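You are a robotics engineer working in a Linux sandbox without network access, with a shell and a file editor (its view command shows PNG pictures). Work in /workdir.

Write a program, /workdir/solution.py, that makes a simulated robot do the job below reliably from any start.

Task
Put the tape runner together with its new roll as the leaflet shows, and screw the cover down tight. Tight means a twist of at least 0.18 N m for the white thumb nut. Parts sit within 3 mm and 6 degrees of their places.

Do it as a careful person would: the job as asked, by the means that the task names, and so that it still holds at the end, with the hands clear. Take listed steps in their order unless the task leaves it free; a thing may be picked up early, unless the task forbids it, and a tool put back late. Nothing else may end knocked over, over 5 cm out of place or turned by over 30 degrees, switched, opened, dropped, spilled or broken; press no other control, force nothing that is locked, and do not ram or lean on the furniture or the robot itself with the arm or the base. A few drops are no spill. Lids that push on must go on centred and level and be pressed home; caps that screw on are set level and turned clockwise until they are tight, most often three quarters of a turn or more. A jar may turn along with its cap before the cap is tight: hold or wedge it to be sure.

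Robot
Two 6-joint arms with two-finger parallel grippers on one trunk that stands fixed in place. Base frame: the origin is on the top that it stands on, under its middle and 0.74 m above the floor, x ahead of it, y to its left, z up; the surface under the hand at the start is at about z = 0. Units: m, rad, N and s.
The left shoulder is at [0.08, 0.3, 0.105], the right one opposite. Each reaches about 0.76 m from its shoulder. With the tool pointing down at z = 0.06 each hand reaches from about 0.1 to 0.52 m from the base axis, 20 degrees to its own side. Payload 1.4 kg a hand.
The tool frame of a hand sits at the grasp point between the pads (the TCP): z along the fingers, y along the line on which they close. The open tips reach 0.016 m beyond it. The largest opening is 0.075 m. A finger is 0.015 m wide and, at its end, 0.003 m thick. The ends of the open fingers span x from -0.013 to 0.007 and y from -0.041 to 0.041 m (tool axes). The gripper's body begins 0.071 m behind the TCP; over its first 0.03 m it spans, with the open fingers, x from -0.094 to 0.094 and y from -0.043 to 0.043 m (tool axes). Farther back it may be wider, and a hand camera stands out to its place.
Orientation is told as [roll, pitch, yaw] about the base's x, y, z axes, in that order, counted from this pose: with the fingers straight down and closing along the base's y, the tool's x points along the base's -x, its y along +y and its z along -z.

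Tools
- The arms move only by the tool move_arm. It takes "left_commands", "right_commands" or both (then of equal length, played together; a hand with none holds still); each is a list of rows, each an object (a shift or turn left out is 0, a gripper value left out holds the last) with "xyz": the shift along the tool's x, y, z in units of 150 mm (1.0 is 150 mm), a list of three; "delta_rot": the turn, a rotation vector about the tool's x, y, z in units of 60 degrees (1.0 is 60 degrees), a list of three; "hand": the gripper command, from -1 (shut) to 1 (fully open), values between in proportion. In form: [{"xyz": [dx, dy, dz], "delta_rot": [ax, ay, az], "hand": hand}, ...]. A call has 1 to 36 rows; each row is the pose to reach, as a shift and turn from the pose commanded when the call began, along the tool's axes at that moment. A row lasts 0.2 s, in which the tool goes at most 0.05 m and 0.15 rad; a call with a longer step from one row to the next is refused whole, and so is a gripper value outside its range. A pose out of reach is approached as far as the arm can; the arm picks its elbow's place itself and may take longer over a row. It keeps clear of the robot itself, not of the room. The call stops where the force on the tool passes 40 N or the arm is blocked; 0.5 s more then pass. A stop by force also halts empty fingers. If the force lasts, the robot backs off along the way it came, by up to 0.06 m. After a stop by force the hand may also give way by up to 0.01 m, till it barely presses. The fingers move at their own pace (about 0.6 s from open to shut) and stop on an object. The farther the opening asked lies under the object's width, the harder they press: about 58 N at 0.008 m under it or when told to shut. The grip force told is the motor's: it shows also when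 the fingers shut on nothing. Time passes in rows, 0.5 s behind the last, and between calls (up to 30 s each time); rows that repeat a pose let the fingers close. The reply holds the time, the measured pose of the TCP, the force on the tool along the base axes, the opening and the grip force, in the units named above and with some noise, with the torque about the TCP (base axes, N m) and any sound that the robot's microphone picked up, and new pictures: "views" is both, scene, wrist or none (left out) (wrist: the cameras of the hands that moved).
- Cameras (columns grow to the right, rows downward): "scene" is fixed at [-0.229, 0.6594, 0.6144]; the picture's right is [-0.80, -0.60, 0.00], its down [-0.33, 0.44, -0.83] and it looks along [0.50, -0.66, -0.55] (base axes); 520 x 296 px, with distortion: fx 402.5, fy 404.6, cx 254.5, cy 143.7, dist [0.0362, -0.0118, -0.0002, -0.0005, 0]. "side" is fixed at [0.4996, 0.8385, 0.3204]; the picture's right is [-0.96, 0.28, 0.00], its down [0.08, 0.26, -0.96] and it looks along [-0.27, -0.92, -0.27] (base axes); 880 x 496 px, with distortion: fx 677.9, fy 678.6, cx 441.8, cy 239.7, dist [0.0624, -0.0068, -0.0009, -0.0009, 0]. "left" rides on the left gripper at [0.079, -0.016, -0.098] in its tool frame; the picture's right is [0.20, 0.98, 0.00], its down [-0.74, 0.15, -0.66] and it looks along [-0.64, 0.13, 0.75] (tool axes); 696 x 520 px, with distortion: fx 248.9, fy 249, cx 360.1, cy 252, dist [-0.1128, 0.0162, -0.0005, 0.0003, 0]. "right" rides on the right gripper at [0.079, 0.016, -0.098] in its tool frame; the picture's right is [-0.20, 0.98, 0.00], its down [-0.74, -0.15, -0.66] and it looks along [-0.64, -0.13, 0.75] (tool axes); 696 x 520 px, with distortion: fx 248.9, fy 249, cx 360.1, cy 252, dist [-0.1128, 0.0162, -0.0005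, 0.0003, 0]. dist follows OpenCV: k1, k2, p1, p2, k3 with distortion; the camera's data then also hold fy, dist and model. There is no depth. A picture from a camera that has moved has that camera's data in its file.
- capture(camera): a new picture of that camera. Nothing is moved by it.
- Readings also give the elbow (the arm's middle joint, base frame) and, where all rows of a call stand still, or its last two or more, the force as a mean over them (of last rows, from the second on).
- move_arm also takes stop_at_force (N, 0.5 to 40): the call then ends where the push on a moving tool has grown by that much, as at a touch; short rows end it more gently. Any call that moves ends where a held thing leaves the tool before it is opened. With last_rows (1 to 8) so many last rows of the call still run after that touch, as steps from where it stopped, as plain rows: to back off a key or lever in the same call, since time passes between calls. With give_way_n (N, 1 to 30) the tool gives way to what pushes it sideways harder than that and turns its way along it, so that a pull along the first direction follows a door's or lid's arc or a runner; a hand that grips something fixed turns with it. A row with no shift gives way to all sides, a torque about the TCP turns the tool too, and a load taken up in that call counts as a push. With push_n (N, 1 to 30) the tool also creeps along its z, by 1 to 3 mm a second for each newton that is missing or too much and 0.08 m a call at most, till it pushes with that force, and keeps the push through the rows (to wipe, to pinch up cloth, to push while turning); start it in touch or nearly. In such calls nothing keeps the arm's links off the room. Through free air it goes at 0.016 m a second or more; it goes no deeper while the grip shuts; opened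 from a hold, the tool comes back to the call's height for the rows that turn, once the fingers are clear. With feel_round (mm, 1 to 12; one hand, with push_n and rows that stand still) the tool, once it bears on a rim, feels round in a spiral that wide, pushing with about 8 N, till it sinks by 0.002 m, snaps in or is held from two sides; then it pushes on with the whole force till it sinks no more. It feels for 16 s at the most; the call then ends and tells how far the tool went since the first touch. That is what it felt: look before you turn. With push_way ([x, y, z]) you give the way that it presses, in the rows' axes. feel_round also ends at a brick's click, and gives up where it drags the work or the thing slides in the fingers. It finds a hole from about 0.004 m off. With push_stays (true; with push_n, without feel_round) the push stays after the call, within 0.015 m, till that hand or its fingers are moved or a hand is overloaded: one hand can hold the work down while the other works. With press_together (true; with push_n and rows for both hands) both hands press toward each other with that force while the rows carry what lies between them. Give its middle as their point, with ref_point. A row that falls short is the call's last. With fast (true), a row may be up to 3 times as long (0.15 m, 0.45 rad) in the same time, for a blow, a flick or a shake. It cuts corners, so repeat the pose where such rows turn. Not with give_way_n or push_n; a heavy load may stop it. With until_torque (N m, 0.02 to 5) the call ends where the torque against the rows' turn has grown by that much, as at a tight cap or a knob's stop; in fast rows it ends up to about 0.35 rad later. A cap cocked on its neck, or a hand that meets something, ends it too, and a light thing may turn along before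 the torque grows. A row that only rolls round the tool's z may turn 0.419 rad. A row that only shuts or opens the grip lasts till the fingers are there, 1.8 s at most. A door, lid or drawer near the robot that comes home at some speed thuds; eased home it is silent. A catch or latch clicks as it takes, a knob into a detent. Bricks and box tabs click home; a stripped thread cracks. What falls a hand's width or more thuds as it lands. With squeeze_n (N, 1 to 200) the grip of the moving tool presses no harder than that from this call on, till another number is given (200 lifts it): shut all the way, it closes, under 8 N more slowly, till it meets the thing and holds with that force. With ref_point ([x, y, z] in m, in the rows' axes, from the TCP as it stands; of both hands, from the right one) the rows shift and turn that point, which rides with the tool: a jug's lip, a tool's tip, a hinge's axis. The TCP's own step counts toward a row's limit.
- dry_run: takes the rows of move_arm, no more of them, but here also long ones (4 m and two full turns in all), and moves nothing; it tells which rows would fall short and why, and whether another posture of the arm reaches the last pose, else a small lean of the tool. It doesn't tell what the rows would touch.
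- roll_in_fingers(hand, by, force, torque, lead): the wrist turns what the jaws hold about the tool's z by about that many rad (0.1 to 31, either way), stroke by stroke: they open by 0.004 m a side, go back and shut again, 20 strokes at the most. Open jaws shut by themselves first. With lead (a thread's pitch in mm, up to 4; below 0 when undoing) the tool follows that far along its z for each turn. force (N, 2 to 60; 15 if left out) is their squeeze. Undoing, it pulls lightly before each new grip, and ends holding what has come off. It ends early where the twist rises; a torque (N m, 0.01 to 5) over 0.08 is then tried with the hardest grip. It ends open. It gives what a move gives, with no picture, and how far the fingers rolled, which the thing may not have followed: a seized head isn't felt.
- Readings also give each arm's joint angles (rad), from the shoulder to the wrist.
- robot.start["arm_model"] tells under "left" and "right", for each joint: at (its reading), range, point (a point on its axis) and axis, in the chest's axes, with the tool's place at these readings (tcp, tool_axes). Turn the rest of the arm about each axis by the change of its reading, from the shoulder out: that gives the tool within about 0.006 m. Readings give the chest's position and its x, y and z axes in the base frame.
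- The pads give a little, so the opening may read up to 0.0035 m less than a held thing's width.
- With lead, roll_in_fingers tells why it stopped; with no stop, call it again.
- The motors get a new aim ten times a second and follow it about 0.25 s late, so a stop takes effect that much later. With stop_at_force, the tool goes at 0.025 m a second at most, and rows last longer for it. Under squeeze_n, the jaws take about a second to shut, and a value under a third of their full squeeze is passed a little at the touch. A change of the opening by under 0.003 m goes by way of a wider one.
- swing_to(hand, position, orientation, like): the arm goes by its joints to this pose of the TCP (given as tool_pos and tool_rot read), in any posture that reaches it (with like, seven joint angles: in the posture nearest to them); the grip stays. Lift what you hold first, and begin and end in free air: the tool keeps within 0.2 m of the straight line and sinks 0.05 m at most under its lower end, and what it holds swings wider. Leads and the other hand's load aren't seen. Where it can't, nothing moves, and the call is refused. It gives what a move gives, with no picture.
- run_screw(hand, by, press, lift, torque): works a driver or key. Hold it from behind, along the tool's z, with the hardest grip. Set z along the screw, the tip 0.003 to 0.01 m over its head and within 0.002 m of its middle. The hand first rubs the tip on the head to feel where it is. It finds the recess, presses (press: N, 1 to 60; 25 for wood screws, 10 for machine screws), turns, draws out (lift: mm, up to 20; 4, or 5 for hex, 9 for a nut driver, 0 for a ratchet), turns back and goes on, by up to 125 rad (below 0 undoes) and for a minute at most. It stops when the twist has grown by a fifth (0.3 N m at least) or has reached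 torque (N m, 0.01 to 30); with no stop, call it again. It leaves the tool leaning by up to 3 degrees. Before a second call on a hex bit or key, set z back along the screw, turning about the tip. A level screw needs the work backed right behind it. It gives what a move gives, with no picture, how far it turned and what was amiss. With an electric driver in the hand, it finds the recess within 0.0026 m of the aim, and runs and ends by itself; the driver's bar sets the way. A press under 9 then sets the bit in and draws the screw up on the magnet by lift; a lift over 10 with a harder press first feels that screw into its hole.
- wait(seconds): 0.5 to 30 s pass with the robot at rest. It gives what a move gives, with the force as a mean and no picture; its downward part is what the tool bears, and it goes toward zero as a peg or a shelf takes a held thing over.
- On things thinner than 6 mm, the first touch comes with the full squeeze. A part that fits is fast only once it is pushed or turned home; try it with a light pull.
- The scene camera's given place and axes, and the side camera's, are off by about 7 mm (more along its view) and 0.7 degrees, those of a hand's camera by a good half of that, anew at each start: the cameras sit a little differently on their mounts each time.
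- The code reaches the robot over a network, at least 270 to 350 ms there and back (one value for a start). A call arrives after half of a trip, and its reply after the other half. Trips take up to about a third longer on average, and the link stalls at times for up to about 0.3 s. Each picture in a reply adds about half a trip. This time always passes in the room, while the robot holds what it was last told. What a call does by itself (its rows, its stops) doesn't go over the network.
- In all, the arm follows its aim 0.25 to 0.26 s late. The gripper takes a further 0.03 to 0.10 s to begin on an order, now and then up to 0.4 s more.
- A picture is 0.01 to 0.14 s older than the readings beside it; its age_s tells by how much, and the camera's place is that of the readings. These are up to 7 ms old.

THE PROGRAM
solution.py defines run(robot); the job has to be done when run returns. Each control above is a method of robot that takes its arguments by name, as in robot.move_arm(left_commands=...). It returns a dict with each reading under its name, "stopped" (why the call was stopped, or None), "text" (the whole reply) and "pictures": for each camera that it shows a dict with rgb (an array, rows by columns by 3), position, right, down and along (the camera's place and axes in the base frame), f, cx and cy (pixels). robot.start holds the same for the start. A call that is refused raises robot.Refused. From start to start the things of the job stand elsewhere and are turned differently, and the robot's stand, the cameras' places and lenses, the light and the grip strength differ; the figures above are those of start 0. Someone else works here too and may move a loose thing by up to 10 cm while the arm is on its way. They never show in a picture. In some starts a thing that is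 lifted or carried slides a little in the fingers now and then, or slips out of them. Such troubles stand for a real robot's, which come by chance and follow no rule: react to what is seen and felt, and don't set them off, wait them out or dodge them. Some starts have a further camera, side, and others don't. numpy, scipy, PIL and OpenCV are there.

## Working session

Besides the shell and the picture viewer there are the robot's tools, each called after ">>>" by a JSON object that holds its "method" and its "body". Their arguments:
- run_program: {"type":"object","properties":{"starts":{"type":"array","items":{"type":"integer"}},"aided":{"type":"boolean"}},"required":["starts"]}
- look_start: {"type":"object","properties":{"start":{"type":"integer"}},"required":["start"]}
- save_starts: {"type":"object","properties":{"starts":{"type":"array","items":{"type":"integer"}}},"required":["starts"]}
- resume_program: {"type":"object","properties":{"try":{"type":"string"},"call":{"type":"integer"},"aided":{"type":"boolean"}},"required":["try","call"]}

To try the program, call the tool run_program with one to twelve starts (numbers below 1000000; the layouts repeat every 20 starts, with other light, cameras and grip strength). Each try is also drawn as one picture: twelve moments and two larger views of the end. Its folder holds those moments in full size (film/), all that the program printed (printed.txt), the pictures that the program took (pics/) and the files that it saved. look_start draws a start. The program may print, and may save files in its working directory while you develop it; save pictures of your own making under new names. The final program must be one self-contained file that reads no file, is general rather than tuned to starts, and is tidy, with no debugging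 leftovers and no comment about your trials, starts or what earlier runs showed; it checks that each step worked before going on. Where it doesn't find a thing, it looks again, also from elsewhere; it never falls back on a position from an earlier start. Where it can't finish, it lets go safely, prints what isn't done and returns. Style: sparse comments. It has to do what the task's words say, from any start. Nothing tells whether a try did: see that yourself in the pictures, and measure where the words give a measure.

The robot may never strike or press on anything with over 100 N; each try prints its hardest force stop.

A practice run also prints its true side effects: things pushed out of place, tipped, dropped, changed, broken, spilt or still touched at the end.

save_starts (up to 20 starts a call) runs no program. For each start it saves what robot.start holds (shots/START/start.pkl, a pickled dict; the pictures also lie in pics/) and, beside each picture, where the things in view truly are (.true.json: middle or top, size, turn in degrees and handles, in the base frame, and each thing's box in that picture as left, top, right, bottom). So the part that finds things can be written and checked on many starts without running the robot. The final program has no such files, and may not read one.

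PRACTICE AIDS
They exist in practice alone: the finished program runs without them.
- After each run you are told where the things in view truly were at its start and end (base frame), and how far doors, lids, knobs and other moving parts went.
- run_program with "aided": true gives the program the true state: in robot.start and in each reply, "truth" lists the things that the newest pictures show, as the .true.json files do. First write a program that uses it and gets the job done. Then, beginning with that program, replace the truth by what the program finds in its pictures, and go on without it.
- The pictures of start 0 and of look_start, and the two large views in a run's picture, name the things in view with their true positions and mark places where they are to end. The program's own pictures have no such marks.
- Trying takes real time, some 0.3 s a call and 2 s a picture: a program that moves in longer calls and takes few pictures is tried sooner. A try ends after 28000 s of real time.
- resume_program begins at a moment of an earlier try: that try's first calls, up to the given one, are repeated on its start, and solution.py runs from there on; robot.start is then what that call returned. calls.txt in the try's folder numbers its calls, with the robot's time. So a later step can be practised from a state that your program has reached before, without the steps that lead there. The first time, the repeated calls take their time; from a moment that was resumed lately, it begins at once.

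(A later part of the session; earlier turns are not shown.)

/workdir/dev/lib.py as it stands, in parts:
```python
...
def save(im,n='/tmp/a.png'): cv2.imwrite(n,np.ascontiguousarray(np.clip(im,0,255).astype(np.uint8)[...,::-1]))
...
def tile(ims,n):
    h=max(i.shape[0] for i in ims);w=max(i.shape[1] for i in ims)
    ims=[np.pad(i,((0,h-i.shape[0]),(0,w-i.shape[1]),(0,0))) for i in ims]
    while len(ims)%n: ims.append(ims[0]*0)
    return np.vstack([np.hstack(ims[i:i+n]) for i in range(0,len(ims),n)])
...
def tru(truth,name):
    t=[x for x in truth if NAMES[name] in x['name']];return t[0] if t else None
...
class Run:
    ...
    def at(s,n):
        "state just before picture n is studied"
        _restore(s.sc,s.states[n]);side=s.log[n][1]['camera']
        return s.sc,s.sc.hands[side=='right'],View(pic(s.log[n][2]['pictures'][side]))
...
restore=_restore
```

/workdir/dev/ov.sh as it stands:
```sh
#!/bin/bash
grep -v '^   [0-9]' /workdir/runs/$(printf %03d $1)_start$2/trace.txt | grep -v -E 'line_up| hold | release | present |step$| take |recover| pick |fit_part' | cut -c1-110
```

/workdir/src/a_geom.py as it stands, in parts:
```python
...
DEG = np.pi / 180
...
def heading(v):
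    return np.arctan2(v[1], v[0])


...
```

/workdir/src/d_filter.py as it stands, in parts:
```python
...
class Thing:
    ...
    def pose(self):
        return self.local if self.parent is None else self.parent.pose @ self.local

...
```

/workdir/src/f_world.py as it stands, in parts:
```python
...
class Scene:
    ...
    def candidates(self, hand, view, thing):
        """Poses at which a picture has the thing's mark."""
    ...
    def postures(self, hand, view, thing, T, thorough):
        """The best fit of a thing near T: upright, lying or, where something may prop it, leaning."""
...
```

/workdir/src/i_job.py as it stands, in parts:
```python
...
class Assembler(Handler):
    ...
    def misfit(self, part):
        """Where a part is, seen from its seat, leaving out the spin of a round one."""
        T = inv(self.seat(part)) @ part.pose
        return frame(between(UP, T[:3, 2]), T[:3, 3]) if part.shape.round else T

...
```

```bash
cd /workdir; export OMP_NUM_THREADS=1; cat > /tmp/c.py <<'E'
import sys;sys.path.insert(0,'/workdir/dev')
from lib import *
np.set_printoptions(precision=2,suppress=True,linewidth=200)
R=Run(24,66);ims=[]
for n in (321,323,325,333,373,375,403):
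    sc,h,v=R.at(n);t=sc.cover
    out=[]
    for T in sc.candidates(h,v,t):
        f=sc.postures(h,v,t,T,False);P=h.pose@h.mount@f.T
        out.append(f'{(T[:2,3]*1000).round()} {heading(T[:,0])/DEG:.0f} q{f.quality:.2f} m{f.merit:.2f} sh{f.share:.2f} su{f.surprise:.0f} g{f.groups} z{P[2,3]*1000:.0f}')
    print(n,t.known,tru(R.log[n][2]['truth'],'cover')['yaw'],*out[:3],sep=' | ')
    ims.append(v.image[::-1,::-1][100:,:][::1,::1])
save(cv2.resize(tile(ims[:6],3),None,fx=.7,fy=.7))
sc=R.sc;restore(sc,R.states[('at',406)]);print(sc.cover.pose,sc.nut.pose,sc.misfit(sc.nut)[:3,3])
E
python /tmp/c.py; dev/ov.sh 24 69 | sed -n '14,32p'; dev/ov.sh 24 75 | head
```

```text
321 | True | 12.0 | [300.  52.] -170 q0.98 m0.34 sh0.74 su5 g1 z13 | [203.  42.] -10 q0.09 m0.00 sh0.77 su1 g1 z0
323 | False | 12.0 | [308.  35.] -170 q0.99 m0.36 sh0.68 su8 g1 z13 | [280.  32.] 10 q0.09 m0.00 sh0.62 su0 g2 z4
325 | False | 12.0 | [283.  42.] -170 q1.00 m0.40 sh0.62 su6 g1 z13 | [283.  35.] 100 q0.12 m0.01 sh0.70 su1 g2 z5
333 | False | 12.0 | [305.  35.] -160 q1.00 m0.77 sh0.37 su14 g2 z12 | [293.  37.] -40 q0.09 m0.00 sh0.60 su2 g2 z8
373 | True | -35.0 | [288.  55.] 150 q0.99 m0.38 sh0.75 su6 g1 z13 | [218. 107.] -50 q0.07 m0.00 sh0.76 su3 g1 z2
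375 | False | -35.0 | [270.  47.] 140 q0.99 m0.37 sh1.00 su4 g1 z13 | [193. 105.] -50 q0.37 m0.05 sh0.78 su11 g1 z2
403 | False | -35.0 | [283.  42.] 150 q0.99 m0.34 sh0.62 su8 g1 z13 | [220.  82.] -20 q0.12 m0.00 sh0.80 su7 g1 z-0
[[-0.82 -0.58 -0.01  0.28]
 [ 0.58 -0.82  0.    0.05]
 [-0.01 -0.    1.    0.01]
 [ 0.    0.    0.    1.  ]] [[ 0.16  0.99 -0.01  0.28]
 [-0.99  0.16 -0.03  0.06]
 [-0.03  0.02  1.    0.04]
 [ 0.    0.    0.    1.  ]] [ 0.   -0.   -0.01]
   plan guide roller cost1.3 right pitch -8->-8 yaw 30->60 to [265. -38.  13.] 1.3s
#140 take_part nose roller
   plan nose roller cost1.3 left pitch -0->0 yaw -30->-120 to [252. -71.  13.] 2.0s
#158 take_part cover
   plan cover cost2.0 right pitch -16->-16 yaw 74->59 to [315.  36.  14.] 0.1s
Setback: the cover does not go on.
Setback: the cover does not go on.
#341 take_part thumb nut
   plan thumb nut none
   plan thumb nut none
#341 clear . . thumb nut
Setback: there is no way to get on.
#343 take_part thumb nut
   plan thumb nut none
   plan thumb nut none
#343 clear . . thumb nut
Setback: there is no way to get on.
#345 take_part thumb nut
   plan thumb nut none
#0 survey
#8 take_case
   plan case cost3.2 left pitch 1->0 yaw -93->20 to [336. -65.   8.] 2.4s
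Setback: no clear way for the left hand.
#10 take_case
   plan case cost3.2 left pitch 1->0 yaw -93->20 to [336. -65.   8.] 2.0s
Setback: no clear way for the left hand.
#12 take_case
   plan case cost3.2 left pitch 1->0 yaw -93->20 to [336. -65.   8.] 2.0s
Setback: no clear way for the left hand.
```

View /tmp/a.png

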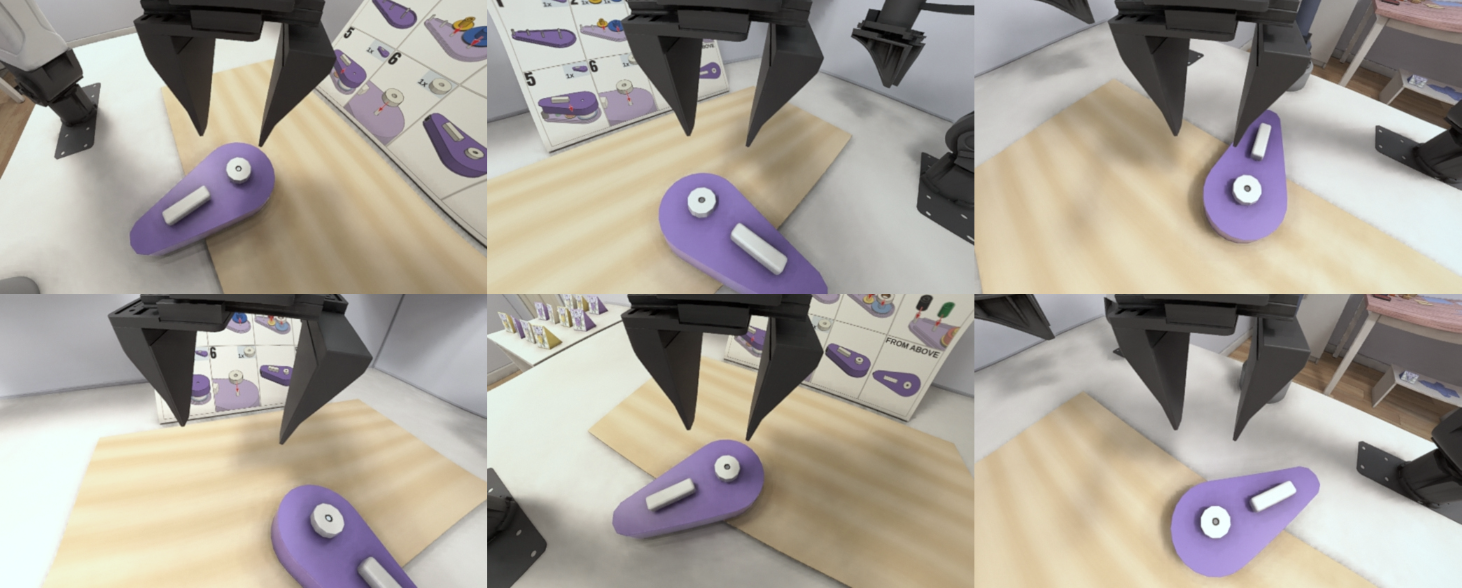

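```bash
cd /workdir; ls; wc -l src/* solution.py; cat dev/build.sh; cat src/i_job.py
```

```text
__pycache__
dev
pics
runs
shots
solution.py
src
start0
summ.py
   232 src/a_geom.py
   243 src/b_shapes.py
   219 src/c_view.py
    94 src/d_filter.py
   212 src/e_hand.py
   294 src/f_world.py
   291 src/g_plan.py
   193 src/h_skills.py
   301 src/i_job.py
    11 src/z_run.py
  2198 solution.py
  4288 total
#!/bin/bash
# build.sh            -> final ; build.sh dev [extra.py] -> with recorder
cd /workdir
if [ -z "$1" ]; then cat src/[a-z]_*.py > solution.py; else shift; cat src/[a-z]_*.py "$@" dev/rec.py > solution.py; fi
python -m py_compile solution.py && wc -l solution.py


# ---------------------------------------------------------------- the job

# In the leaflet's order: the pin that a part goes on, the height of its seat, and
# the heights of its foot at which it meets something that guides it (mm).
SEATS = {"small wheel": ("drive", 5.2, [26.4]), "large wheel": ("post", 5.2, [48.5]),
         "spool": ("drive", 9.2, [30.2]), "tape roll": ("post", 9.2, [48.5, 30.2]),
         "guide roller": ("guide", 4.6, [26.4]), "nose roller": ("nose", 4.6, [26.4]),
         "cover": ("post", 5.2, [20.5, 9]), "thumb nut": ("post", 41.4, [48.5])}
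THREAD = 5.5 * MM
TIGHT = 0.3


class Assembler(Handler):
    def __init__(self, robot):
        super().__init__(robot)
        self.parts = [next(t for t in self.things if t.name == name) for name in SEATS]
        self.fitted, self.misses, self.tight = 0, 0, False

    @property
    def base(self):
        """What shows of the runner."""
        return self.cover if self.case.parent is self.cover else self.case

    def seat(self, part):
        pin, height, _ = SEATS[part.name]
        return self.case.pose @ shift(*np.array([*PINS[pin][:2], height]) * MM)

    def mouths(self, part):
        """How far over its seat a part meets its guides."""
        return (np.array(SEATS[part.name][2]) - SEATS[part.name][1]) * MM

    def rise(self, part):
        return max(self.mouths(part)[0] + 0.008, 0.033 * (part is self.cover))

    def seating(self, part):
        return [(0, lambda G: self.seat(part) if slant(G) < 27 * DEG else None)]

    def misfit(self, part):
        """Where a part is, seen from its seat, leaving out the spin of a round one."""
        T = inv(self.seat(part)) @ part.pose
        return frame(between(UP, T[:3, 2]), T[:3, 3]) if part.shape.round else T

    def seated(self, part):
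        error = untwist(self.misfit(part))
        most = (3.5 * MM, 1.9 * MM, 3 * DEG) if part is self.cover else (2.5 * MM, 2.5 * MM, 6 * DEG)
        return norm(error[:2]) < most[0] and -8 * MM < error[2] < most[1] and norm(error[3:]) < most[2]

    def over_seat(self, hand, height, offset=(0, 0)):
        part, seat = hand.load, self.seat(hand.load)
        return self.holding(hand, seat @ shift(*offset, height) @ inv(self.misfit(part)) @ inv(seat) @ part.pose)

    def sight(self, hand, base):
        """Measures a held part against what it goes on, as far as that shows."""
        seen = self.study(hand, self.picture(hand), [hand.load, base])
        for thing in (hand.load, base):
            if thing and thing not in seen:
                thing.stale = True
                raise Setback(f"the {thing.name} is not in sight")

    def nudge(self, hand, height, offset=(0, 0), step=0.004):
        self.glide(hand, self.over_seat(hand, height, offset), step, rest=2)
        self.sight(hand, None if hand.load is self.cover else self.base)

    def line_up(self, hand, height):
        ends = np.array([PINS["post"], PINS["nose"]]) * MM * [hand.load is self.cover, 0, 0]
        for tries in range(4):
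            T = self.misfit(hand.load)
            if (norm((apply(T, ends) - ends)[:, :2], axis=1).max() < (0.8 + 0.15 * tries) * MM
                    and T[2, 3] < height + 4 * MM and tilt(T) < 1.5 * DEG):
                return
            self.nudge(hand, height)

    def thread(self, hand):
        """Lowers a part onto its pin, feeling a little to the sides where it does not go."""
        part = hand.load
        for mouth in self.mouths(part):
            depth = max(mouth - 7 * MM, -MM)
            for offset in [(0, 0), (0, 0), *ring(1.2 * MM, sides=5)[[0, 2, 4, 1, 3]]]:
                self.line_up(hand, mouth + 3 * MM)
                self.nudge(hand, depth, offset, 0.002)
                if self.misfit(part)[2, 3] < (mouth + max(depth, 0)) / 2:
                    break
                self.nudge(hand, mouth + 4 * MM)
            else:
                raise Setback(f"the {part.name} does not go on")
        self.glide(hand, self.over_seat(hand, -0.5 * MM), 0.002, rest=2)

    def present(self, hand, target):
        """Brings a held part over its seat. The cover stops beside it first, to see the case."""
        part = hand.load
        goal = self.holding(hand, lifted(target, self.rise(part)))
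        if part is self.cover:
            asides = filter(hand.reaches, [shift(*offset, 0.018) @ goal for offset in ring(0.075, sides=12)])
            self.travel(hand, max(asides, key=lambda T: self.share(hand, self.case, T), default=goal))
            self.sight(hand, self.case)
            goal = self.over_seat(hand, self.rise(part))
        self.travel(hand, goal)
        self.sight(hand, None if part is self.cover else self.base)
        if norm(self.misfit(part)[:2, 3]) > 0.012:
            raise Setback("the runner has moved")

    def fit_part(self, hand):
        """Puts a held part on. Returns whether there was a way."""
        part = hand.load
        self.locate(self.base)
        _, target = self.placing(hand, part, inv(part.local), self.seating(part), self.rise(part))
        if target is None:
            return False
        self.present(hand, target)
        self.thread(hand)
        self.release(hand, doubt([0.7 * MM, 0.7 * MM, 2 * MM], [0.03, 0.03, 0.01]))
        self.withdraw(hand)
        self.study(hand, self.picture(hand), [part, self.base])
        return True

    def clear(self, point, possible, but=None):
        """Picks up the neighbour of a point without which a step is possible, or else the nearest."""
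        def rank(thing):
            thing.known = False
            helps = possible()
            thing.known = True
            return not helps, norm(thing.middle - point) - thing.shape.radius

        near = [t for t in self.loose(but) if t is not self.base and norm(t.middle - point) < 0.13 + t.shape.radius]
        for thing in sorted(near, key=rank):
            self.reserved = [self.outline(thing, thing.pose)]
            if self.take(thing, partial(self.spots, thing)):
                return
        raise Setback("there is no way to get on")

    def free_sites(self):
        return [(cost, lambda G, T=T: T) for cost, T, blockers in self.sites() if not blockers][:60]

    def take_case(self):
        """Picks up the case to lay it flat and in reach, or first what is in the way of that."""
        for _, site, blockers in self.sites()[:1]:
            self.reserved = [self.outline(self.case, site)]
            if any(self.take(thing, partial(self.spots, thing)) for thing in blockers):
                return
        self.reserved = []
        if not self.take(self.case, self.free_sites):
            self.clear(self.case.middle, lambda: self.plan(self.case, self.free_sites, 0.02)[1])

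    def take_part(self, part):
        """Picks up a part for its seat, or to lay it handier, or picks up what is in the way."""
        def room():
            return any(self.placing(hand, part, grasp(part.shape, yaw, pitch), self.seating(part),
                                    self.rise(part))[1] is not None
                       for pitch, yaw, hand in product((0, -16 * DEG), (0, np.pi), self.hands))

        if self.take(part, partial(self.seating, part), self.rise(part)):
            return
        if not room():
            self.clear(self.seat(part)[:3, 3], room, part)
        elif not self.take(part, partial(self.spots, part)):
            self.clear(part.middle, lambda: any(self.pickups(hand, part) for hand in self.hands), part)

    def strokes(self):
        """The hand for the nut, and its grasps along the longest clockwise stroke."""
        best, centre = (0, None, []), shift(*self.nut.pose[:3, 3])
        for pitch, hand in product((0, -8, -16, -24), self.hands):
            obstacles, cloud = self.obstacles(hand, self.nut, others=False), hand_cloud(gape(self.nut.shape))
            radial, run = heading(self.nut.middle - hand.arm.waist), []
            for yaw in radial + np.arange(75, -76, -7.5) * DEG:
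                G = grasp(self.nut.shape, yaw, pitch * DEG, 1.5 * MM)
                cost = self.access(hand, obstacles, cloud, centre @ G, -0.012)
                run = run + [(cost, G)] if cost < np.inf else []
                merit = len(run) > 6 and len(run) / (1 - pitch / 8) - np.mean([cost for cost, _ in run])
                if merit > best[0]:
                    best = merit, hand, [G for _, G in run[:len(run) - (len(run) - 1) % 4]]
        if best[1] is None:
            raise Setback("the thumb nut is out of reach")
        return best[1:]

    def grip_nut(self, hand, G):
        """Takes hold of the nut on its post. Returns the frame about whose z it turns."""
        for _ in range(2):
            if not self.look(hand, self.nut, self.cover) and self.nut.stale:
                raise Setback("the thumb nut is not in sight")
            goal = shift(*self.nut.pose[:3, 3]) @ G
            near = distance(hand.pose, goal) < 5 * MM
            hand.settle(goal, MM, 2)
            if near:
                break
        hand.grip(0)
        if abs(hand.opening - self.nut.shape.width + MM) > 3 * MM:
            self.leave_nut(hand)
            raise Setback("the thumb nut is not gripped squarely")
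        return shift(*self.nut.pose[:2, 3], (hand.pose @ inv(G))[2, 3])

    def leave_nut(self, hand):
        hand.follow([hand.pose], pressing=True)
        hand.grip(gape(self.nut.shape))
        self.cover.loosen(doubt([1.5 * MM, 1.5 * MM, 0], [0, 0, 0.04]))
        self.nut.loosen(doubt([0.2 * MM, 0.2 * MM, 0.6 * MM], [0.01, 0.01, 0]))
        self.nut.stale = self.cover.stale = True

    def snug(self, hand, axis, grasps, running):
        """Turns on in small steps, pressing the runner down. Returns whether the twist got tight."""
        for k, G in enumerate(grasps[:9]):
            if not hand.follow([lifted(axis, -(7 + k / 2) * MM) @ G], rest=3, pressing=True):
                return False
            if k and hand.torque[2] - running > TIGHT:
                print(f"The thumb nut takes {hand.torque[2] - running:.2f} N m more than in running down.")
                return True
        return False

    def nut_down(self):
        return self.misfit(self.nut)[2, 3] < 2.2 * MM - THREAD

    def tighten(self):
        """Runs the nut down stroke by stroke, pressing so that the runner does not turn along."""
        self.locate(self.cover)
        hand, grasps = self.strokes()
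        running, seized = [0.06], self.nut_down()
        self.travel(hand, shift(*self.nut.pose[:3, 3]) @ grasps[0] @ shift(z=-0.02), gape(self.nut.shape))
        for _ in range(11 * 48 // (len(grasps) - 1)):
            axis = self.grip_nut(hand, grasps[0])
            if seized and self.nut_down():
                self.tight, seized = self.snug(hand, axis, grasps, np.median(running)), False
            else:
                hand.follow([lifted(axis, -4 * MM) @ G for G in grasps[:1] + grasps], until_torque=0.25)
                seized = hand.stopped or hand.torque[2] - np.median(running) > 0.12
                running += [hand.torque[2]] * (not seized)
            self.leave_nut(hand)
            if self.tight:
                break
            done = np.argmin([distance(hand.pose, axis @ G) for G in grasps])
            self.move(hand, [axis @ G for G in grasps[done::-1]], rest=2)
        self.withdraw(hand)
        self.tight &= self.look(hand, self.nut, self.cover) and self.nut_down()
        if not self.tight:
            raise Setback("the thumb nut is not seen to be down and tight")

    def unload(self, hand, part):
        """Fits what a hand holds if that is due and can be done, and else puts it down."""
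        self.misses += 1
        if not (hand.load is part and self.misses < 4 and self.fit_part(hand)
                or hand.load is self.case and self.put_down(hand, self.free_sites())
                or self.put_down(hand, self.spots(hand.load))):
            raise Setback(f"there is no place for the {hand.load.name}")
        self.misses, self.reserved = 0, []

    def sited(self):
        return self.fitted > 0 or self.case.parent is None and self.siting(self.case.pose) < 2

    def step(self):
        """Does the next thing that the job needs."""
        if not self.board.known:
            return self.survey()
        part = self.parts[self.fitted] if self.fitted < len(self.parts) else None
        for hand in self.hands:
            if hand.load:
                return self.unload(hand, part if self.sited() else None)
        self.misses = 0
        self.locate(self.base)
        if not self.sited():
            return self.take_case()
        if not part:
            return self.tighten()
        self.locate(part)
        if not self.seated(part):
            return self.take_part(part)
        if part is self.cover:
            self.case.attach(part)
        else:
            part.attach(self.case)
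        self.fitted += 1

    def attempt(self, action, *arguments):
        """Returns whether an action went without a setback."""
        try:
            action(*arguments)
        except (Setback, self.robot.Refused) as setback:
            print(f"Setback: {setback}.")
            return False
        return True

    def work(self):
        setbacks = 0
        for _ in range(100):
            fitted = self.fitted
            if not self.attempt(self.step):
                setbacks += 1
                for hand in self.hands:
                    self.attempt(self.recover, hand)
            if self.fitted > fitted:
                setbacks = 0
            if self.tight or setbacks > 7:
                return

    def stand_clear(self):
        for hand in self.hands:
            if hand.load:
                self.attempt(self.put_down, hand, self.spots(hand.load))
            if hand.load:
                self.attempt(self.let_go, hand)
            if self.board.known:
                self.attempt(self.park, hand)
```

```bash
cd /workdir; cat src/e_hand.py src/f_world.py
```

```text
# ---------------------------------------------------------------- hands

OPEN = 0.075
PARK = (0.22, 0.34, 15, 0)
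PINCH = np.array([-2.5, 0, 10]) * MM
# What the camera sees of each finger's outline: x, distance from the pad's plane, z.
FINGER_LINES = {
    -1: [(-39.9, 24.88, -61.65), (5.21, 25.22, -61.45), (5.18, 25.27, -53.65), (5.27, 7.65, -11.59),
         (4.95, 2.8, 16.67), (4.66, 0.01, 15.88), (-10.7, -0.29, 9.73)],
    1: [(-52.1, 2.17, -35.91), (-7.44, -0.23, 14.35), (4.24, 0.31, 16.52), (5.41, 2.64, 15.98),
        (5.69, 7.24, -11.54), (5.13, 23.24, -48.34), (3.74, 24.77, -65.98)]}
FINGER = [Solid(np.vstack([box((-7.5,), (0, 2.8), (14.5,)), box((5,), (0, 2.8), (16.5,)),
                           box((-30, 5.5), (0, 7.6), (-11.5,))])),
          Solid(np.vstack([box((-30, 5.5), (0, 7.6), (-11.5,)), box((-65, 6), (0, 26), (-50, -64))]))]
FINGER_CLOUD = np.vstack([FINGER[0].surface(3), FINGER[1].surface(8)])
BODY = [Solid(box((-97, 14), (-47, 47), (-60, -112))), Solid(prism(ring(38, (-43, 0), 12), -112, -260))]
CAMERA = Solid(box((58, 100), (-40, 40), (-76, -118)))
BODY_CLOUD = np.vstack([solid.surface(18) for solid in BODY + [CAMERA]])
# The wall shelves and the walls, as boxes in the board's frame.
ROOM = np.array([[(0.092, 0.338, 0.32), (1, 1, 1)], [(0.092, -1, 0.32), (1, -0.338, 1)],
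                 [(-1, -1, 0), (1, -0.635, 1)], [(0.33, -1, 0), (1, 1, 1)]])
# The gripper as balls (x, y, z, radius) and the arm's foot as a box, as the robot keeps them apart.
BALLS = np.array([(88, 19, -146, 27), (78, 22, -100, 16), (-43, 0, -140, 35), (-43, 0, -55, 47)] + [
    (x, side * y, z, radius) for side in (-1, 1)
    for x, y, z, radius in ((-3, 34, -66, 23), (0, 28, -36, 19), (4, 22, 1, 14))]) * MM
FOOT = np.array([11, 81, 58]) * MM
PLAY = np.array([0.18, 0.1, 0.1, 0.15, 0.2, 0.2]) * DEG


class Setback(Exception):
    """A step went wrong in a way that calls for a new look and a new plan."""


def jaw_command(opening):
    return float(np.clip(2 * opening / OPEN - 1, -1, 1))


def hand_cloud(opening):
    finger = FINGER_CLOUD + [0, opening / 2, 0]
    return np.vstack([finger, finger * [1, -1, 1], BODY_CLOUD])


def straight(start, end, step=0.012):
    move = untwist(inv(start) @ end)
    count = int(max(norm(move[:3]) / step, norm(move[3:]) / 0.1)) + 1
    return [start @ twist(move * (i + 1) / count) for i in range(count)]


class Hand:
    """An arm with its gripper. Its pose is the true one, as far as the filter knows it."""

    def __init__(self, robot, side, board):
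        self.robot, self.side, self.board, self.filter = robot, side, board, board.filter
        self.mirror = 1 if side == "left" else -1
        start = robot.start
        chest = frame(orthogonal(start["chest axes"]), start["chest position"])
        self.arm = Kinematics(start["arm_model"][side], chest)
        self.offsets, self.play, self.base = np.zeros(6), np.zeros(6), np.eye(4)
        self.filter.enrol(self, np.r_[np.full(6, 1.7 * DEG), PLAY, spread(6 * MM, 0.3 * DEG)])
        self.q, self.load, self.mount, self.lens = self.arm.home, None, None, None
        self.read(start)
        self.aim, self.trail, self.balked = self.reading, [self.pose], []
        self.parked = self.balls(self.joints(self.lookout(*PARK))[0])

    def read(self, reply):
        self.reply = reply
        self.stopped = reply.get("stopped") or "out of reach" * ("hand out of reach" in reply.get("text", ""))
        self.opening = reply[self.side + "_grip_width"]
        self.force, self.torque = (np.array(reply[self.side + key]) for key in ("_wrist_force", "_torque"))
        R = Rotation.from_euler("xyz", reply[self.side + "_tool_rot"]).as_matrix() @ TOOL_DOWN
        self.reading = frame(R, reply[self.side + "_tool_pos"])
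        q = self.arm.inverse(self.reading)[0]
        travel, self.q = np.abs(q - self.q), q
        self.filter.covariance[self.slots[:6], self.slots[:6]] += travel * (0.1 * DEG) ** 2
        self.shake(np.exp(-(travel / 0.007) ** 2))

    def shake(self, kept):
        """The joints' play keeps only this share of what it was."""
        slots = self.slots[6:12]
        self.filter.rewrite(slots, kept[:, None] * self.filter.select(slots), PLAY * np.sqrt(1 - kept ** 2))
        self.play = self.play * kept
        self.nudge(np.zeros(18))

    def nudge(self, step):
        self.offsets, self.play = self.offsets + step[:6], self.play + step[6:12]
        self.base = self.base @ twist(step[12:])
        self.reached, self.rates, self.places = self.arm.forward(self.q + self.offsets + self.play)
        self.pose = self.base @ self.reached

    def jacobian(self):
        return np.hstack([self.rates, self.rates, carry(self.reached)]) @ self.filter.select(self.slots)

    def joints(self, T):
        """The readings at which the tool would be at T, and how far they are from a limit."""
        q, slack = self.arm.inverse(inv(self.base) @ T)
        q = q - self.offsets - self.play
        return q, min(slack, (q - self.arm.low).min(), (self.arm.high - q).min())

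    def balls(self, q):
        """The arm as balls: 10 from the shoulder to the elbow, 7 on to the wrist, then the gripper."""
        T, _, places = self.arm.forward(q)
        X = np.vstack([np.linspace(places[1], places[2], 10), np.linspace(places[2], places[3], 7)[1:],
                       places[4], apply(T, BALLS[:, :3] * [1, -self.mirror, 1])])
        return X, np.r_[np.full(10, 0.039), np.full(7, 0.045), BALLS[:, 3]]

    def overhead(self, q):
        """How far the forearm is from the shelves and the walls."""
        X = apply(inv(self.board.pose) @ self.base, self.balls(q + self.offsets)[0][10:17])
        return outside(X[:, None], ROOM[:, 0], ROOM[:, 1]).min() - 0.045

    def headroom(self, q):
        """How far the arm is from the room, from itself and from the parked other arm."""
        X, radii = self.balls(q)
        own = cdist(X[17:], X[:8]) - radii[17:, None] - radii[:8]
        foot = outside(X[17:] - self.arm.waist * [1, 1, 0], -FOOT, FOOT) - radii[17:] - 0.02
        other = cdist(X, self.parked[0] * [1, -1, 1]) - radii[:, None] - self.parked[1] - 0.03
        return min(self.overhead(q), own.min(), foot.min(), other.min())

    def lookout(self, x, y, yaw, pitch):
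        return frame(tool_axes(yaw * DEG * self.mirror, pitch * DEG), (x, y * self.mirror, 0.14))

    def reaches(self, T):
        q, slack = self.joints(T)
        return slack > 0.035 and self.headroom(q) > 0

    def arc(self, start, end):
        """The way from pose to pose on which all joints turn evenly."""
        begin, last = (self.joints(T)[0] + self.offsets + self.play for T in (start, end))
        way = [self.base @ self.arm.forward(q)[0] for q in np.linspace(begin, last, 9)]
        steps = [untwist(inv(a) @ b) for a, b in zip(way, way[1:])]
        count = int(8 * max(max(norm(s[:3]) / 0.028, norm(s[3:]) / 0.125) for s in steps)) + 1
        return [self.base @ self.arm.forward(q)[0] for q in np.linspace(begin, last, count + 1)[1:]]

    def follow(self, poses, opening=None, rest=1, pressing=False, **options):
        """Moves through the poses, one a row. Returns whether nothing stopped it.

        Unless it is pressing on something, it makes up for part of the joints' sag.
        """
        joints = [self.joints(T)[0] for T in poses]
        if self.board.known and min(map(self.overhead, joints)) < min(self.overhead(self.q), 0) - 8 * MM:
            self.balked.append(poses[-1])
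            raise Setback(f"the {self.side} arm would come too near a shelf")
        self.trail, aims = [self.pose] + poses, [self.arm.forward(q)[0] for q in joints]
        aims += aims[-1:] * rest
        self.aim = self.aim @ twist(0.25 * (not pressing) * untwist(inv(self.aim) @ self.reading))
        while aims:
            part, aims = aims[:36], aims[36:]
            steps = [untwist(inv(self.aim) @ T) for T in part]
            rows = [{"xyz": (s[:3] / 0.15).tolist(), "delta_rot": (s[3:] / (60 * DEG)).tolist()} for s in steps]
            if opening is not None:
                rows[0]["hand"] = jaw_command(opening)
            self.read(self.robot.move_arm(**{self.side + "_commands": rows}, **options))
            self.aim = self.reading if self.stopped else part[-1]
            if self.stopped:
                return False
        return True

    def slide(self, goal, step=0.012, **options):
        return self.follow(straight(self.pose, goal, step), **options)

    def back_off(self):
        """Goes back a little along the way on which it was stopped, and shuns that way's end from now on."""
        self.balked.append(self.trail[-1])
        reached = np.argmin([distance(self.pose, T) for T in self.trail])
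        self.slide(self.trail[max(reached - 2, 0)], 0.006)

    def settle(self, goal, within=0.7 * MM, tries=3):
        for _ in range(tries):
            error = untwist(inv(self.pose) @ goal)
            if norm(error[:3]) < within and norm(error[3:]) < within / 0.07:
                break
            if not self.slide(goal):
                return False
        return True

    def grip(self, opening, **options):
        rows = [{"hand": jaw_command(opening)}] * 2
        self.read(self.robot.move_arm(**{self.side + "_commands": rows}, **options))

    def raised(self, T, height):
        """The pose T brought up to that height, leaning outward where the arm needs it."""
        if T[2, 3] >= height:
            return T
        outward = unit((T[:3, 3] - self.arm.waist) * [1, 1, 0])
        for lean in np.arange(0, 50, 4) * DEG:
            up = frame(rot(cross(outward, UP) * lean) @ T[:3, :3], np.r_[T[:2, 3], height])
            if self.reaches(up):
                return up
        return None

    def solids(self, T=None):
        T, half = self.pose if T is None else T, self.opening / 2
        fingers = [T @ shift(y=half), T @ shift(y=-half) @ np.diag([1.0, -1, 1, 1])]
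        return [(F, solid) for F in fingers for solid in FINGER] + [(T, solid) for solid in BODY]

    def calibrate(self, view):
        """Finds where the camera sits on the gripper from the fingers' outlines."""
        points, tangents = [], []
        for side, line in FINGER_LINES.items():
            line = (np.array(line) * MM + [0, self.opening / 2, 0]) * [1, side * self.mirror, 1]
            for a, b in zip(line, line[1:]):
                share = np.linspace(0, 1, int(norm(b - a) / (2.5 * MM)) + 4)[1:-1, None]
                points.append(a + share * (b - a))
                tangents.append(np.tile(unit(b - a) * self.mirror, (len(share), 1)))
        points, tangents = np.vstack(points), np.vstack(tangents)
        T = inv(view.told) @ self.reading
        fit = Fit(view, T, doubt(4 * MM, 0.005, T),
                  lambda T: ([Trace(view, T, points, tangents, finger_edge)], 1))
        self.mount, self.lens = inv(fit.T), view
        return fit.quality


# ---------------------------------------------------------------- the scene

BOARD = 8 * MM
CELL = 2.5 * MM
GROUND = np.stack(np.meshgrid(np.arange(0.04, 0.68, CELL), np.arange(-0.56, 0.68, CELL), indexing="ij"), -1)
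LEAFLET = Solid(prism([(172, -270), (172, 270), (380, -270), (380, 270)], 0).tolist()
                + box((362, 380), (-270, 270), (265,)).tolist())
WALL = Solid(box((-500, 400), (-900, -640), (0, 500)))
COLUMNS = [Solid(prism(ring(62, (30, 0), 12), 0, 600))] + [
    Solid(corners) for y in (-300, 300)
    for corners in (prism(ring(42, (62, y), 12), 0, 130), box((22, 98), (y - 102, y + 102), (0, 22)))]
FIT_FLOOR = doubt(0.12 * MM, 0.15 * DEG)


def stencil(mark, yaw, slant):
    """Positive where a mark, seen at a slant, covers its mid plane, and negative round that."""
    mark = mark @ rot(UP * yaw).T
    outline = (mark[:, :2] + np.outer(mark[:, 2] - mark[:, 2].mean(), slant)) / CELL
    half = int(np.abs(outline).max()) + 6
    corners = cv2.convexHull(np.round((outline[:, ::-1] + half) * 16).astype(np.int32))
    inside = cv2.fillConvexPoly(np.zeros((2 * half + 1,) * 2, np.float32), corners, 1, shift=4)
    band = cv2.dilate(inside, cv2.getStructuringElement(cv2.MORPH_ELLIPSE, (9, 9))) - inside
    return inside / inside.sum() - band / band.sum()


class Scene:
    """What is known of the hands and the things, kept up from the hands' pictures."""

    def __init__(self, robot):
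        self.robot, self.filter = robot, Filter()
        self.board = Thing("board", project_board(), self.filter)
        self.hands = [Hand(robot, side, self.board) for side in ("left", "right")]
        self.things = [Thing(name, shape, self.filter) for name, shape in (
            ("cover", runner_cover()), ("case", runner_case()),
            ("large wheel", wheel(32, 12, blue, leaving(blue))), ("small wheel", wheel(18, 8, yellow, yellow_edge)),
            ("tape roll", tape_roll()), ("spool", tube(15, 8.6, 15, red, leaving(red), 10)),
            ("guide roller", tube(7, 3.6, 20, green, green_edge, 15)),
            ("nose roller", tube(9, 3.6, 20, black, dark_edge, 15)), ("thumb nut", thumb_nut()))]
        self.cover, self.case, self.nut = self.things[0], self.things[1], self.things[-1]

    def fixtures(self):
        return [(self.board.pose, LEAFLET), (self.board.pose, WALL)] + [(np.eye(4), column) for column in COLUMNS]

    def overhang(self, X):
        """How far points lie outside the board's outline."""
        return (np.abs(apply(inv(self.board.pose), X)[..., :2]) - self.board.shape.mark[0, :2]).max(-1)

    def blockers(self, hand, but=None, pose=None):
        """What may hide a thing from a hand's camera, as (pose in the camera's frame, solid, margin)."""
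        pose = hand.pose if pose is None else pose
        solids = [(T, solid, 1.2 * MM) for T, solid in hand.solids(pose)]
        for other in self.hands:
            if other is not hand:
                solids += [(T, solid, 8 * MM) for T, solid in other.solids() + [(other.pose, CAMERA)]]
        for thing in self.things:
            if thing.known and thing is not but and not (but and thing.rides(but)):
                inside = thing is self.case and but is not self.board
                T = pose @ thing.local if thing is hand.load else thing.pose
                solids += [(T, solid, 0.7 * MM) for solid in thing.shape.solids[2 * inside:]]
        if but is self.cover and self.case.parent is None and norm(but.middle - self.case.middle) < 0.15:
            solids += [(T, solid, -1.5 * MM) for T, solid in self.case.solids()[:2]]
        if but is not None and but is not self.board and but.known and self.overhang(but.middle) > 0:
            solids += [(T, solid, 0) for T, solid in self.board.solids()]
        back = inv(pose @ hand.mount)
        return [(back @ T, solid, margin) for T, solid, margin in solids]

    def tracer(self, hand, view, thing, pose=None):
        """Gives a thing's edges in sight for a pose in the camera's frame, with all that rides on it."""
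        blockers, riders = self.blockers(hand, thing, pose), []
        for other in self.things:
            if other.rides(thing) and (thing is not self.cover or other is self.nut):
                riders += [(inv(thing.pose) @ T, solid, 0.7 * MM) for T, solid in other.solids()]
        if self.case.parent is thing:
            riders += [(self.case.local, solid, -1.5 * MM) for solid in self.case.shape.solids[:2]]
        return lambda T: trace_shape(view, T, thing.shape, blockers + [(T @ X, *rest) for X, *rest in riders])

    def fit(self, hand, view, thing, T, covariance):
        return Fit(view, inv(hand.pose @ hand.mount) @ T, covariance + FIT_FLOOR,
                   self.tracer(hand, view, thing), thing.shape.noise)

    def relation(self, hand, thing):
        return thing.jacobian() - carry(inv(hand.pose) @ thing.pose) @ hand.jacobian()

    def measure(self, hand, view, thing, slack=0.0):
        return self.fit(hand, view, thing, thing.pose, self.filter.project(self.relation(hand, thing)) + slack)

    def accept(self, hand, thing, fit):
        self.filter.fuse(self.relation(hand, thing), fit.info, fit.pull, FIT_FLOOR)
        thing.stale = False
        if thing.parent is None and not thing.resting and not self.on_case(thing):
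            self.rest(thing)

    def on_case(self, thing):
        place = apply(inv(self.case.pose), thing.middle) * [1, 1, 0] + 2 * MM * UP
        return thing is not self.case and self.case.known and self.case.shape.solids[0].depth(place) < 0

    def in_cover(self, thing, T):
        """The cover's dark mouth can pass for a roller."""
        place = apply(inv(self.cover.pose) @ T, thing.shape.middle)
        return thing.shape.reversible and self.cover.known and self.cover.shape.solids[0].depth(place) < 5 * MM

    def neighbour(self, thing, place):
        """How far a place is from the nearest other thing that is not in a hand."""
        return min([solid.depth(apply(inv(T), place)) for other in self.things
                    if other.known and other is not thing and other.parent not in self.hands
                    for T, solid in other.solids()], default=1)

    def propped(self, thing, T):
        """Whether a thing at T could lean on the board's edge or on a neighbour."""
        place, reach = apply(T, thing.shape.middle), thing.shape.radius + 6 * MM
        over = self.overhang(apply(T, thing.shape.corners))
        return over.min() < 6 * MM and over.max() > -6 * MM or self.neighbour(thing, place) < reach

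    def rest(self, thing):
        """Takes in that a thing stands or lies flat, or else that its lowest corner is on the ground."""
        T, J, shape = thing.pose, thing.jacobian(), thing.shape
        R, lying = T[:3, :3], shape.reversible and abs(T[2, 2]) < 0.5
        lean, error = R[:2] @ J[3:], rotvec(between(R[:, 2], UP))[:2]
        if lying:
            lean, error = (unit(cross(R[:, 2], UP)) @ R @ J[3:])[None], np.array([-np.arcsin(R[2, 2])])
        corners = apply(T, shape.corners)
        over = self.overhang(corners)
        floors = [0.0] * int(over.max() > -5 * MM) + [BOARD] * int(over.min() < 5 * MM)

        def rise(point):
            return (R[2] @ carry(shift(*point))[:3] @ J)[None]

        most = 2.5 * np.sqrt(np.trace(self.filter.project(lean))) + norm(error)
        if len(floors) == 2 and self.filter.project(rise(shape.middle))[0, 0] > (1.5 * MM) ** 2:
            return
        if len(floors) == 1 or most < 0.4 * BOARD / shape.radius:
            height = (shape.radius if lying else shape.middle[2]) - thing.middle[2]
            sink = min(np.add(floors, height), key=abs)
            thing.resting = self.filter.assume(np.vstack([lean, rise(shape.middle)]), np.r_[error, sink],
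                                               np.r_[np.full(len(error), 0.15 * DEG), 0.2 * MM], 16)
        if not thing.resting:
            low = corners[:, 2].argmin()
            sink = min(np.subtract(floors, corners[low, 2]), key=abs)
            self.filter.assume(rise(shape.corners[low]), np.array([sink]), np.array([0.7 * MM]), 9)

    def ground_colours(self, hand, view, height):
        """The picture laid out on a level plane, and where it shows that plane."""
        X = np.dstack([GROUND, np.full(GROUND.shape[:2], height)])
        seen = apply(inv(hand.pose @ hand.mount), X)
        shown = view.shows(seen) & (norm(seen, axis=2) < 0.5)
        shown[shown] = ~hidden(seen[shown], self.blockers(hand)[:6])
        if self.board.known:
            local = apply(inv(self.board.pose), X)
            shown &= (local[..., 0] < 0.19) | (np.abs(local[..., 1]) > 0.27)
        return view.colours(view.pixels(seen)), shown

    def candidates(self, hand, view, thing):
        """Poses at which a picture has the thing's mark."""
        shape, eye = thing.shape, (hand.pose @ hand.mount)[:3, 3]
        height = shape.mark[:, 2].mean() + BOARD / 2
        colours, shown = self.ground_colours(hand, view, height)
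        tint = ((shape.tint(colours) - 0.5 * (not shape.round)) * shown).astype(np.float32)
        if shape.round:
            scores = cv2.filter2D(tint, -1, stencil(shape.mark, 0, (0, 0))) * shown
        else:
            scores = cv2.blur(tint, (25, 25))
        for other in self.things:
            if other.known and other is not thing and other.shape.round == shape.round and other.parent is None:
                scores[norm(GROUND - other.middle[:2], axis=2) < max(other.shape.radius * 0.7, 0.015)] = 0
        found = []
        while len(found) < 4 and scores.max() > 0.08:
            place = GROUND[np.unravel_index(scores.argmax(), scores.shape)]
            near = norm(GROUND - place, axis=2) < 1.5 * shape.radius
            scores[near] = 0
            if shape.round:
                found.append(shift(*place, BOARD / 2))
                continue
            slant, matches = (place - eye[:2]) / (eye[2] - height), []
            for yaw in np.arange(36) * 10 * DEG:
                match = cv2.filter2D(tint, -1, stencil(shape.mark, yaw, slant)) * near
                place = GROUND[np.unravel_index(match.argmax(), match.shape)]
                matches.append((match.max(), yaw, frame(rot(UP * yaw), np.r_[place, BOARD / 2])))
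            best = max(matches, key=first)
            flipped = max((m for m in matches if np.cos(m[1] - best[1]) < 0), key=first)
            found += [best[2], flipped[2]]
        return found

    def postures(self, hand, view, thing, T, thorough):
        """The best fit of a thing near T: upright, lying or, where something may prop it, leaning."""
        shape, middle, best = thing.shape, shift(*thing.shape.middle), None
        guesses = [(0, 0, [0.015, 0.015, 0.02 if shape.round else 0.08])]
        if shape.reversible and shape.radius < 0.02:
            guesses += [(90, azimuth, [0.03, 0.2, 0.02]) for azimuth in range(0, 180, 30)]
        if self.propped(thing, T):
            free = [0.15, 0.15, 0.02] if shape.round else [0.06, 0.06, 0.08]
            guesses.insert(1, (0, 0, free))
            for k, lean in enumerate((22, 45, 72) if shape.round else ()):
                guesses += [(lean, azimuth + 30 * k, free) for azimuth in range(0, 360, 60)]
        for lean, azimuth, turn in guesses:
            guess = T @ middle @ frame(rot(UP * azimuth * DEG) @ rot([lean * DEG, 0, 0])) @ inv(middle)
            fit = self.fit(hand, view, thing, guess, doubt(6 * MM, turn, inv(middle)))
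            fit.merit = fit.score * fit.quality * (1 - 0.004 * fit.surprise) * (1 - 0.06 * (turn[0] > 0.05))
            fit.merit *= fit.groups / shape.groups
            if best is None or fit.merit > best.merit:
                best = fit
            if best.quality < 0.15 or best.quality > 0.85 and not thorough and turn[0] > 0.05:
                break
        return best

    def detect(self, hand, view, thing, places=None, thorough=False):
        """Seeks a thing afresh in a picture."""
        places = self.candidates(hand, view, thing) if places is None else places
        fits = [self.postures(hand, view, thing, T, thorough) for T in places]
        camera = hand.pose @ hand.mount
        fits = [f for f in fits if f.quality > 0.65 and f.merit > 0.35 and f.share > 0.45 and f.surprise < 30
                and f.groups == thing.shape.groups and not self.in_cover(thing, camera @ f.T)]
        if not fits:
            return False
        best = max(fits, key=lambda fit: fit.merit)
        T = camera @ best.T
        if thing.shape.reversible and T[:3, 2] @ (UP + 0.3 * thing.pose[:3, 2]) < 0:
            T = T @ thing.shape.flip
        if thing.shape.round:
            T[:3, :3] = between(thing.pose[:3, 2], T[:3, 2]) @ thing.pose[:3, :3]
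        turn = 0.2 if self.propped(thing, T) or tilt(T) > 45 * DEG else 0.03
        thing.put(None, T, spread(10 * MM, [turn, turn, 0.02 if thing.shape.round else 0.1]))
        fit = self.fit(hand, view, thing, T, doubt(0.3 * MM, 0.01))
        if fit.count:
            self.accept(hand, thing, fit)
        return True

    def slack(self, thing):
        """The covariance of a slip in the fingers, or of a push across the table."""
        T, shape = thing.pose, thing.shape
        if thing.parent in self.hands:
            return doubt([4 * MM, 0, 4 * MM], [0, 0.12, 0.02], shift(*-PINCH) @ thing.local)
        turn = 0.12 if shape.round else 0.06
        if self.propped(thing, T):
            return doubt(4 * MM, [turn, turn, 0.06 * (not shape.round)], shift(*-shape.middle))
        yaw = turn * (not shape.round or tilt(T) > 45 * DEG)
        return doubt([4 * MM, 4 * MM, 0], [0, 0, yaw], shift(*-thing.middle) @ T)

    def track(self, hand, view, thing, wanted):
        """Measures a known thing in a picture. Returns whether the picture shows it."""
        fit = self.measure(hand, view, thing)
        if fit.count < 15 or fit.share < (0.03 if thing is self.board else 0.2 if wanted else 0.5):
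            return False
        good = fit.quality > (0.45 if thing.parent in self.hands else 0.6) and fit.surprise < 25
        if thing is not self.board and not (good and fit.quality > 0.8 and fit.surprise < 12):
            slack = self.slack(thing)
            loose = self.measure(hand, view, thing, slack)
            if loose.quality > max(0.6, fit.quality + 0.1 * good) and (wanted or loose.share > 0.8):
                thing.loosen(slack)
                fit, good = loose, True
        if good:
            self.accept(hand, thing, fit)
        elif thing is not self.board and thing.parent is None and fit.share > 0.75:
            if wanted or fit.quality < 0.25:
                good = self.detect(hand, view, thing)
                thing.known = good or fit.quality > 0.25
        return good

    def study(self, hand, view, wanted=(), seek=False):
        """Takes in a picture and returns the things that it shows."""
        seen = set()
        self.track(hand, view, self.board, False)
        for thing in sorted(self.things, key=lambda thing: thing in wanted):
            if thing is self.case and thing.parent is self.cover:
                continue
            if thing.known:
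                shown = self.track(hand, view, thing, thing in wanted)
            else:
                shown = (seek or thing in wanted) and self.detect(hand, view, thing)
            if shown:
                seen.add(thing)
        return seen

    def picture(self, hand):
        return View(self.robot.capture(camera=hand.side)["pictures"][hand.side])

    def look(self, hand, *wanted):
        """Takes a picture and tells whether it shows all the wanted things."""
        return self.study(hand, self.picture(hand), wanted) >= set(wanted)

    def find_board(self, shots):
        votes = np.zeros(GROUND.shape[:2], np.float32)
        for hand, reply, view in shots:
            hand.read(reply)
            colours, shown = self.ground_colours(hand, view, BOARD)
            votes += (wood(colours) - 0.4) * shown
        size = tuple(int(2 * half / CELL) for half in self.board.shape.mark[0, 1::-1])
        scores = cv2.blur(np.clip(votes, -0.4, 0.6), size, borderType=cv2.BORDER_CONSTANT)
        if scores.max() > 0.1:
            place = GROUND[np.unravel_index(scores.argmax(), scores.shape)]
            self.board.put(None, shift(*place), spread([0.012, 0.012, 1e-5], [1e-5, 1e-5, 2 * DEG]))
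            self.board.resting = True
        return self.board.known
```

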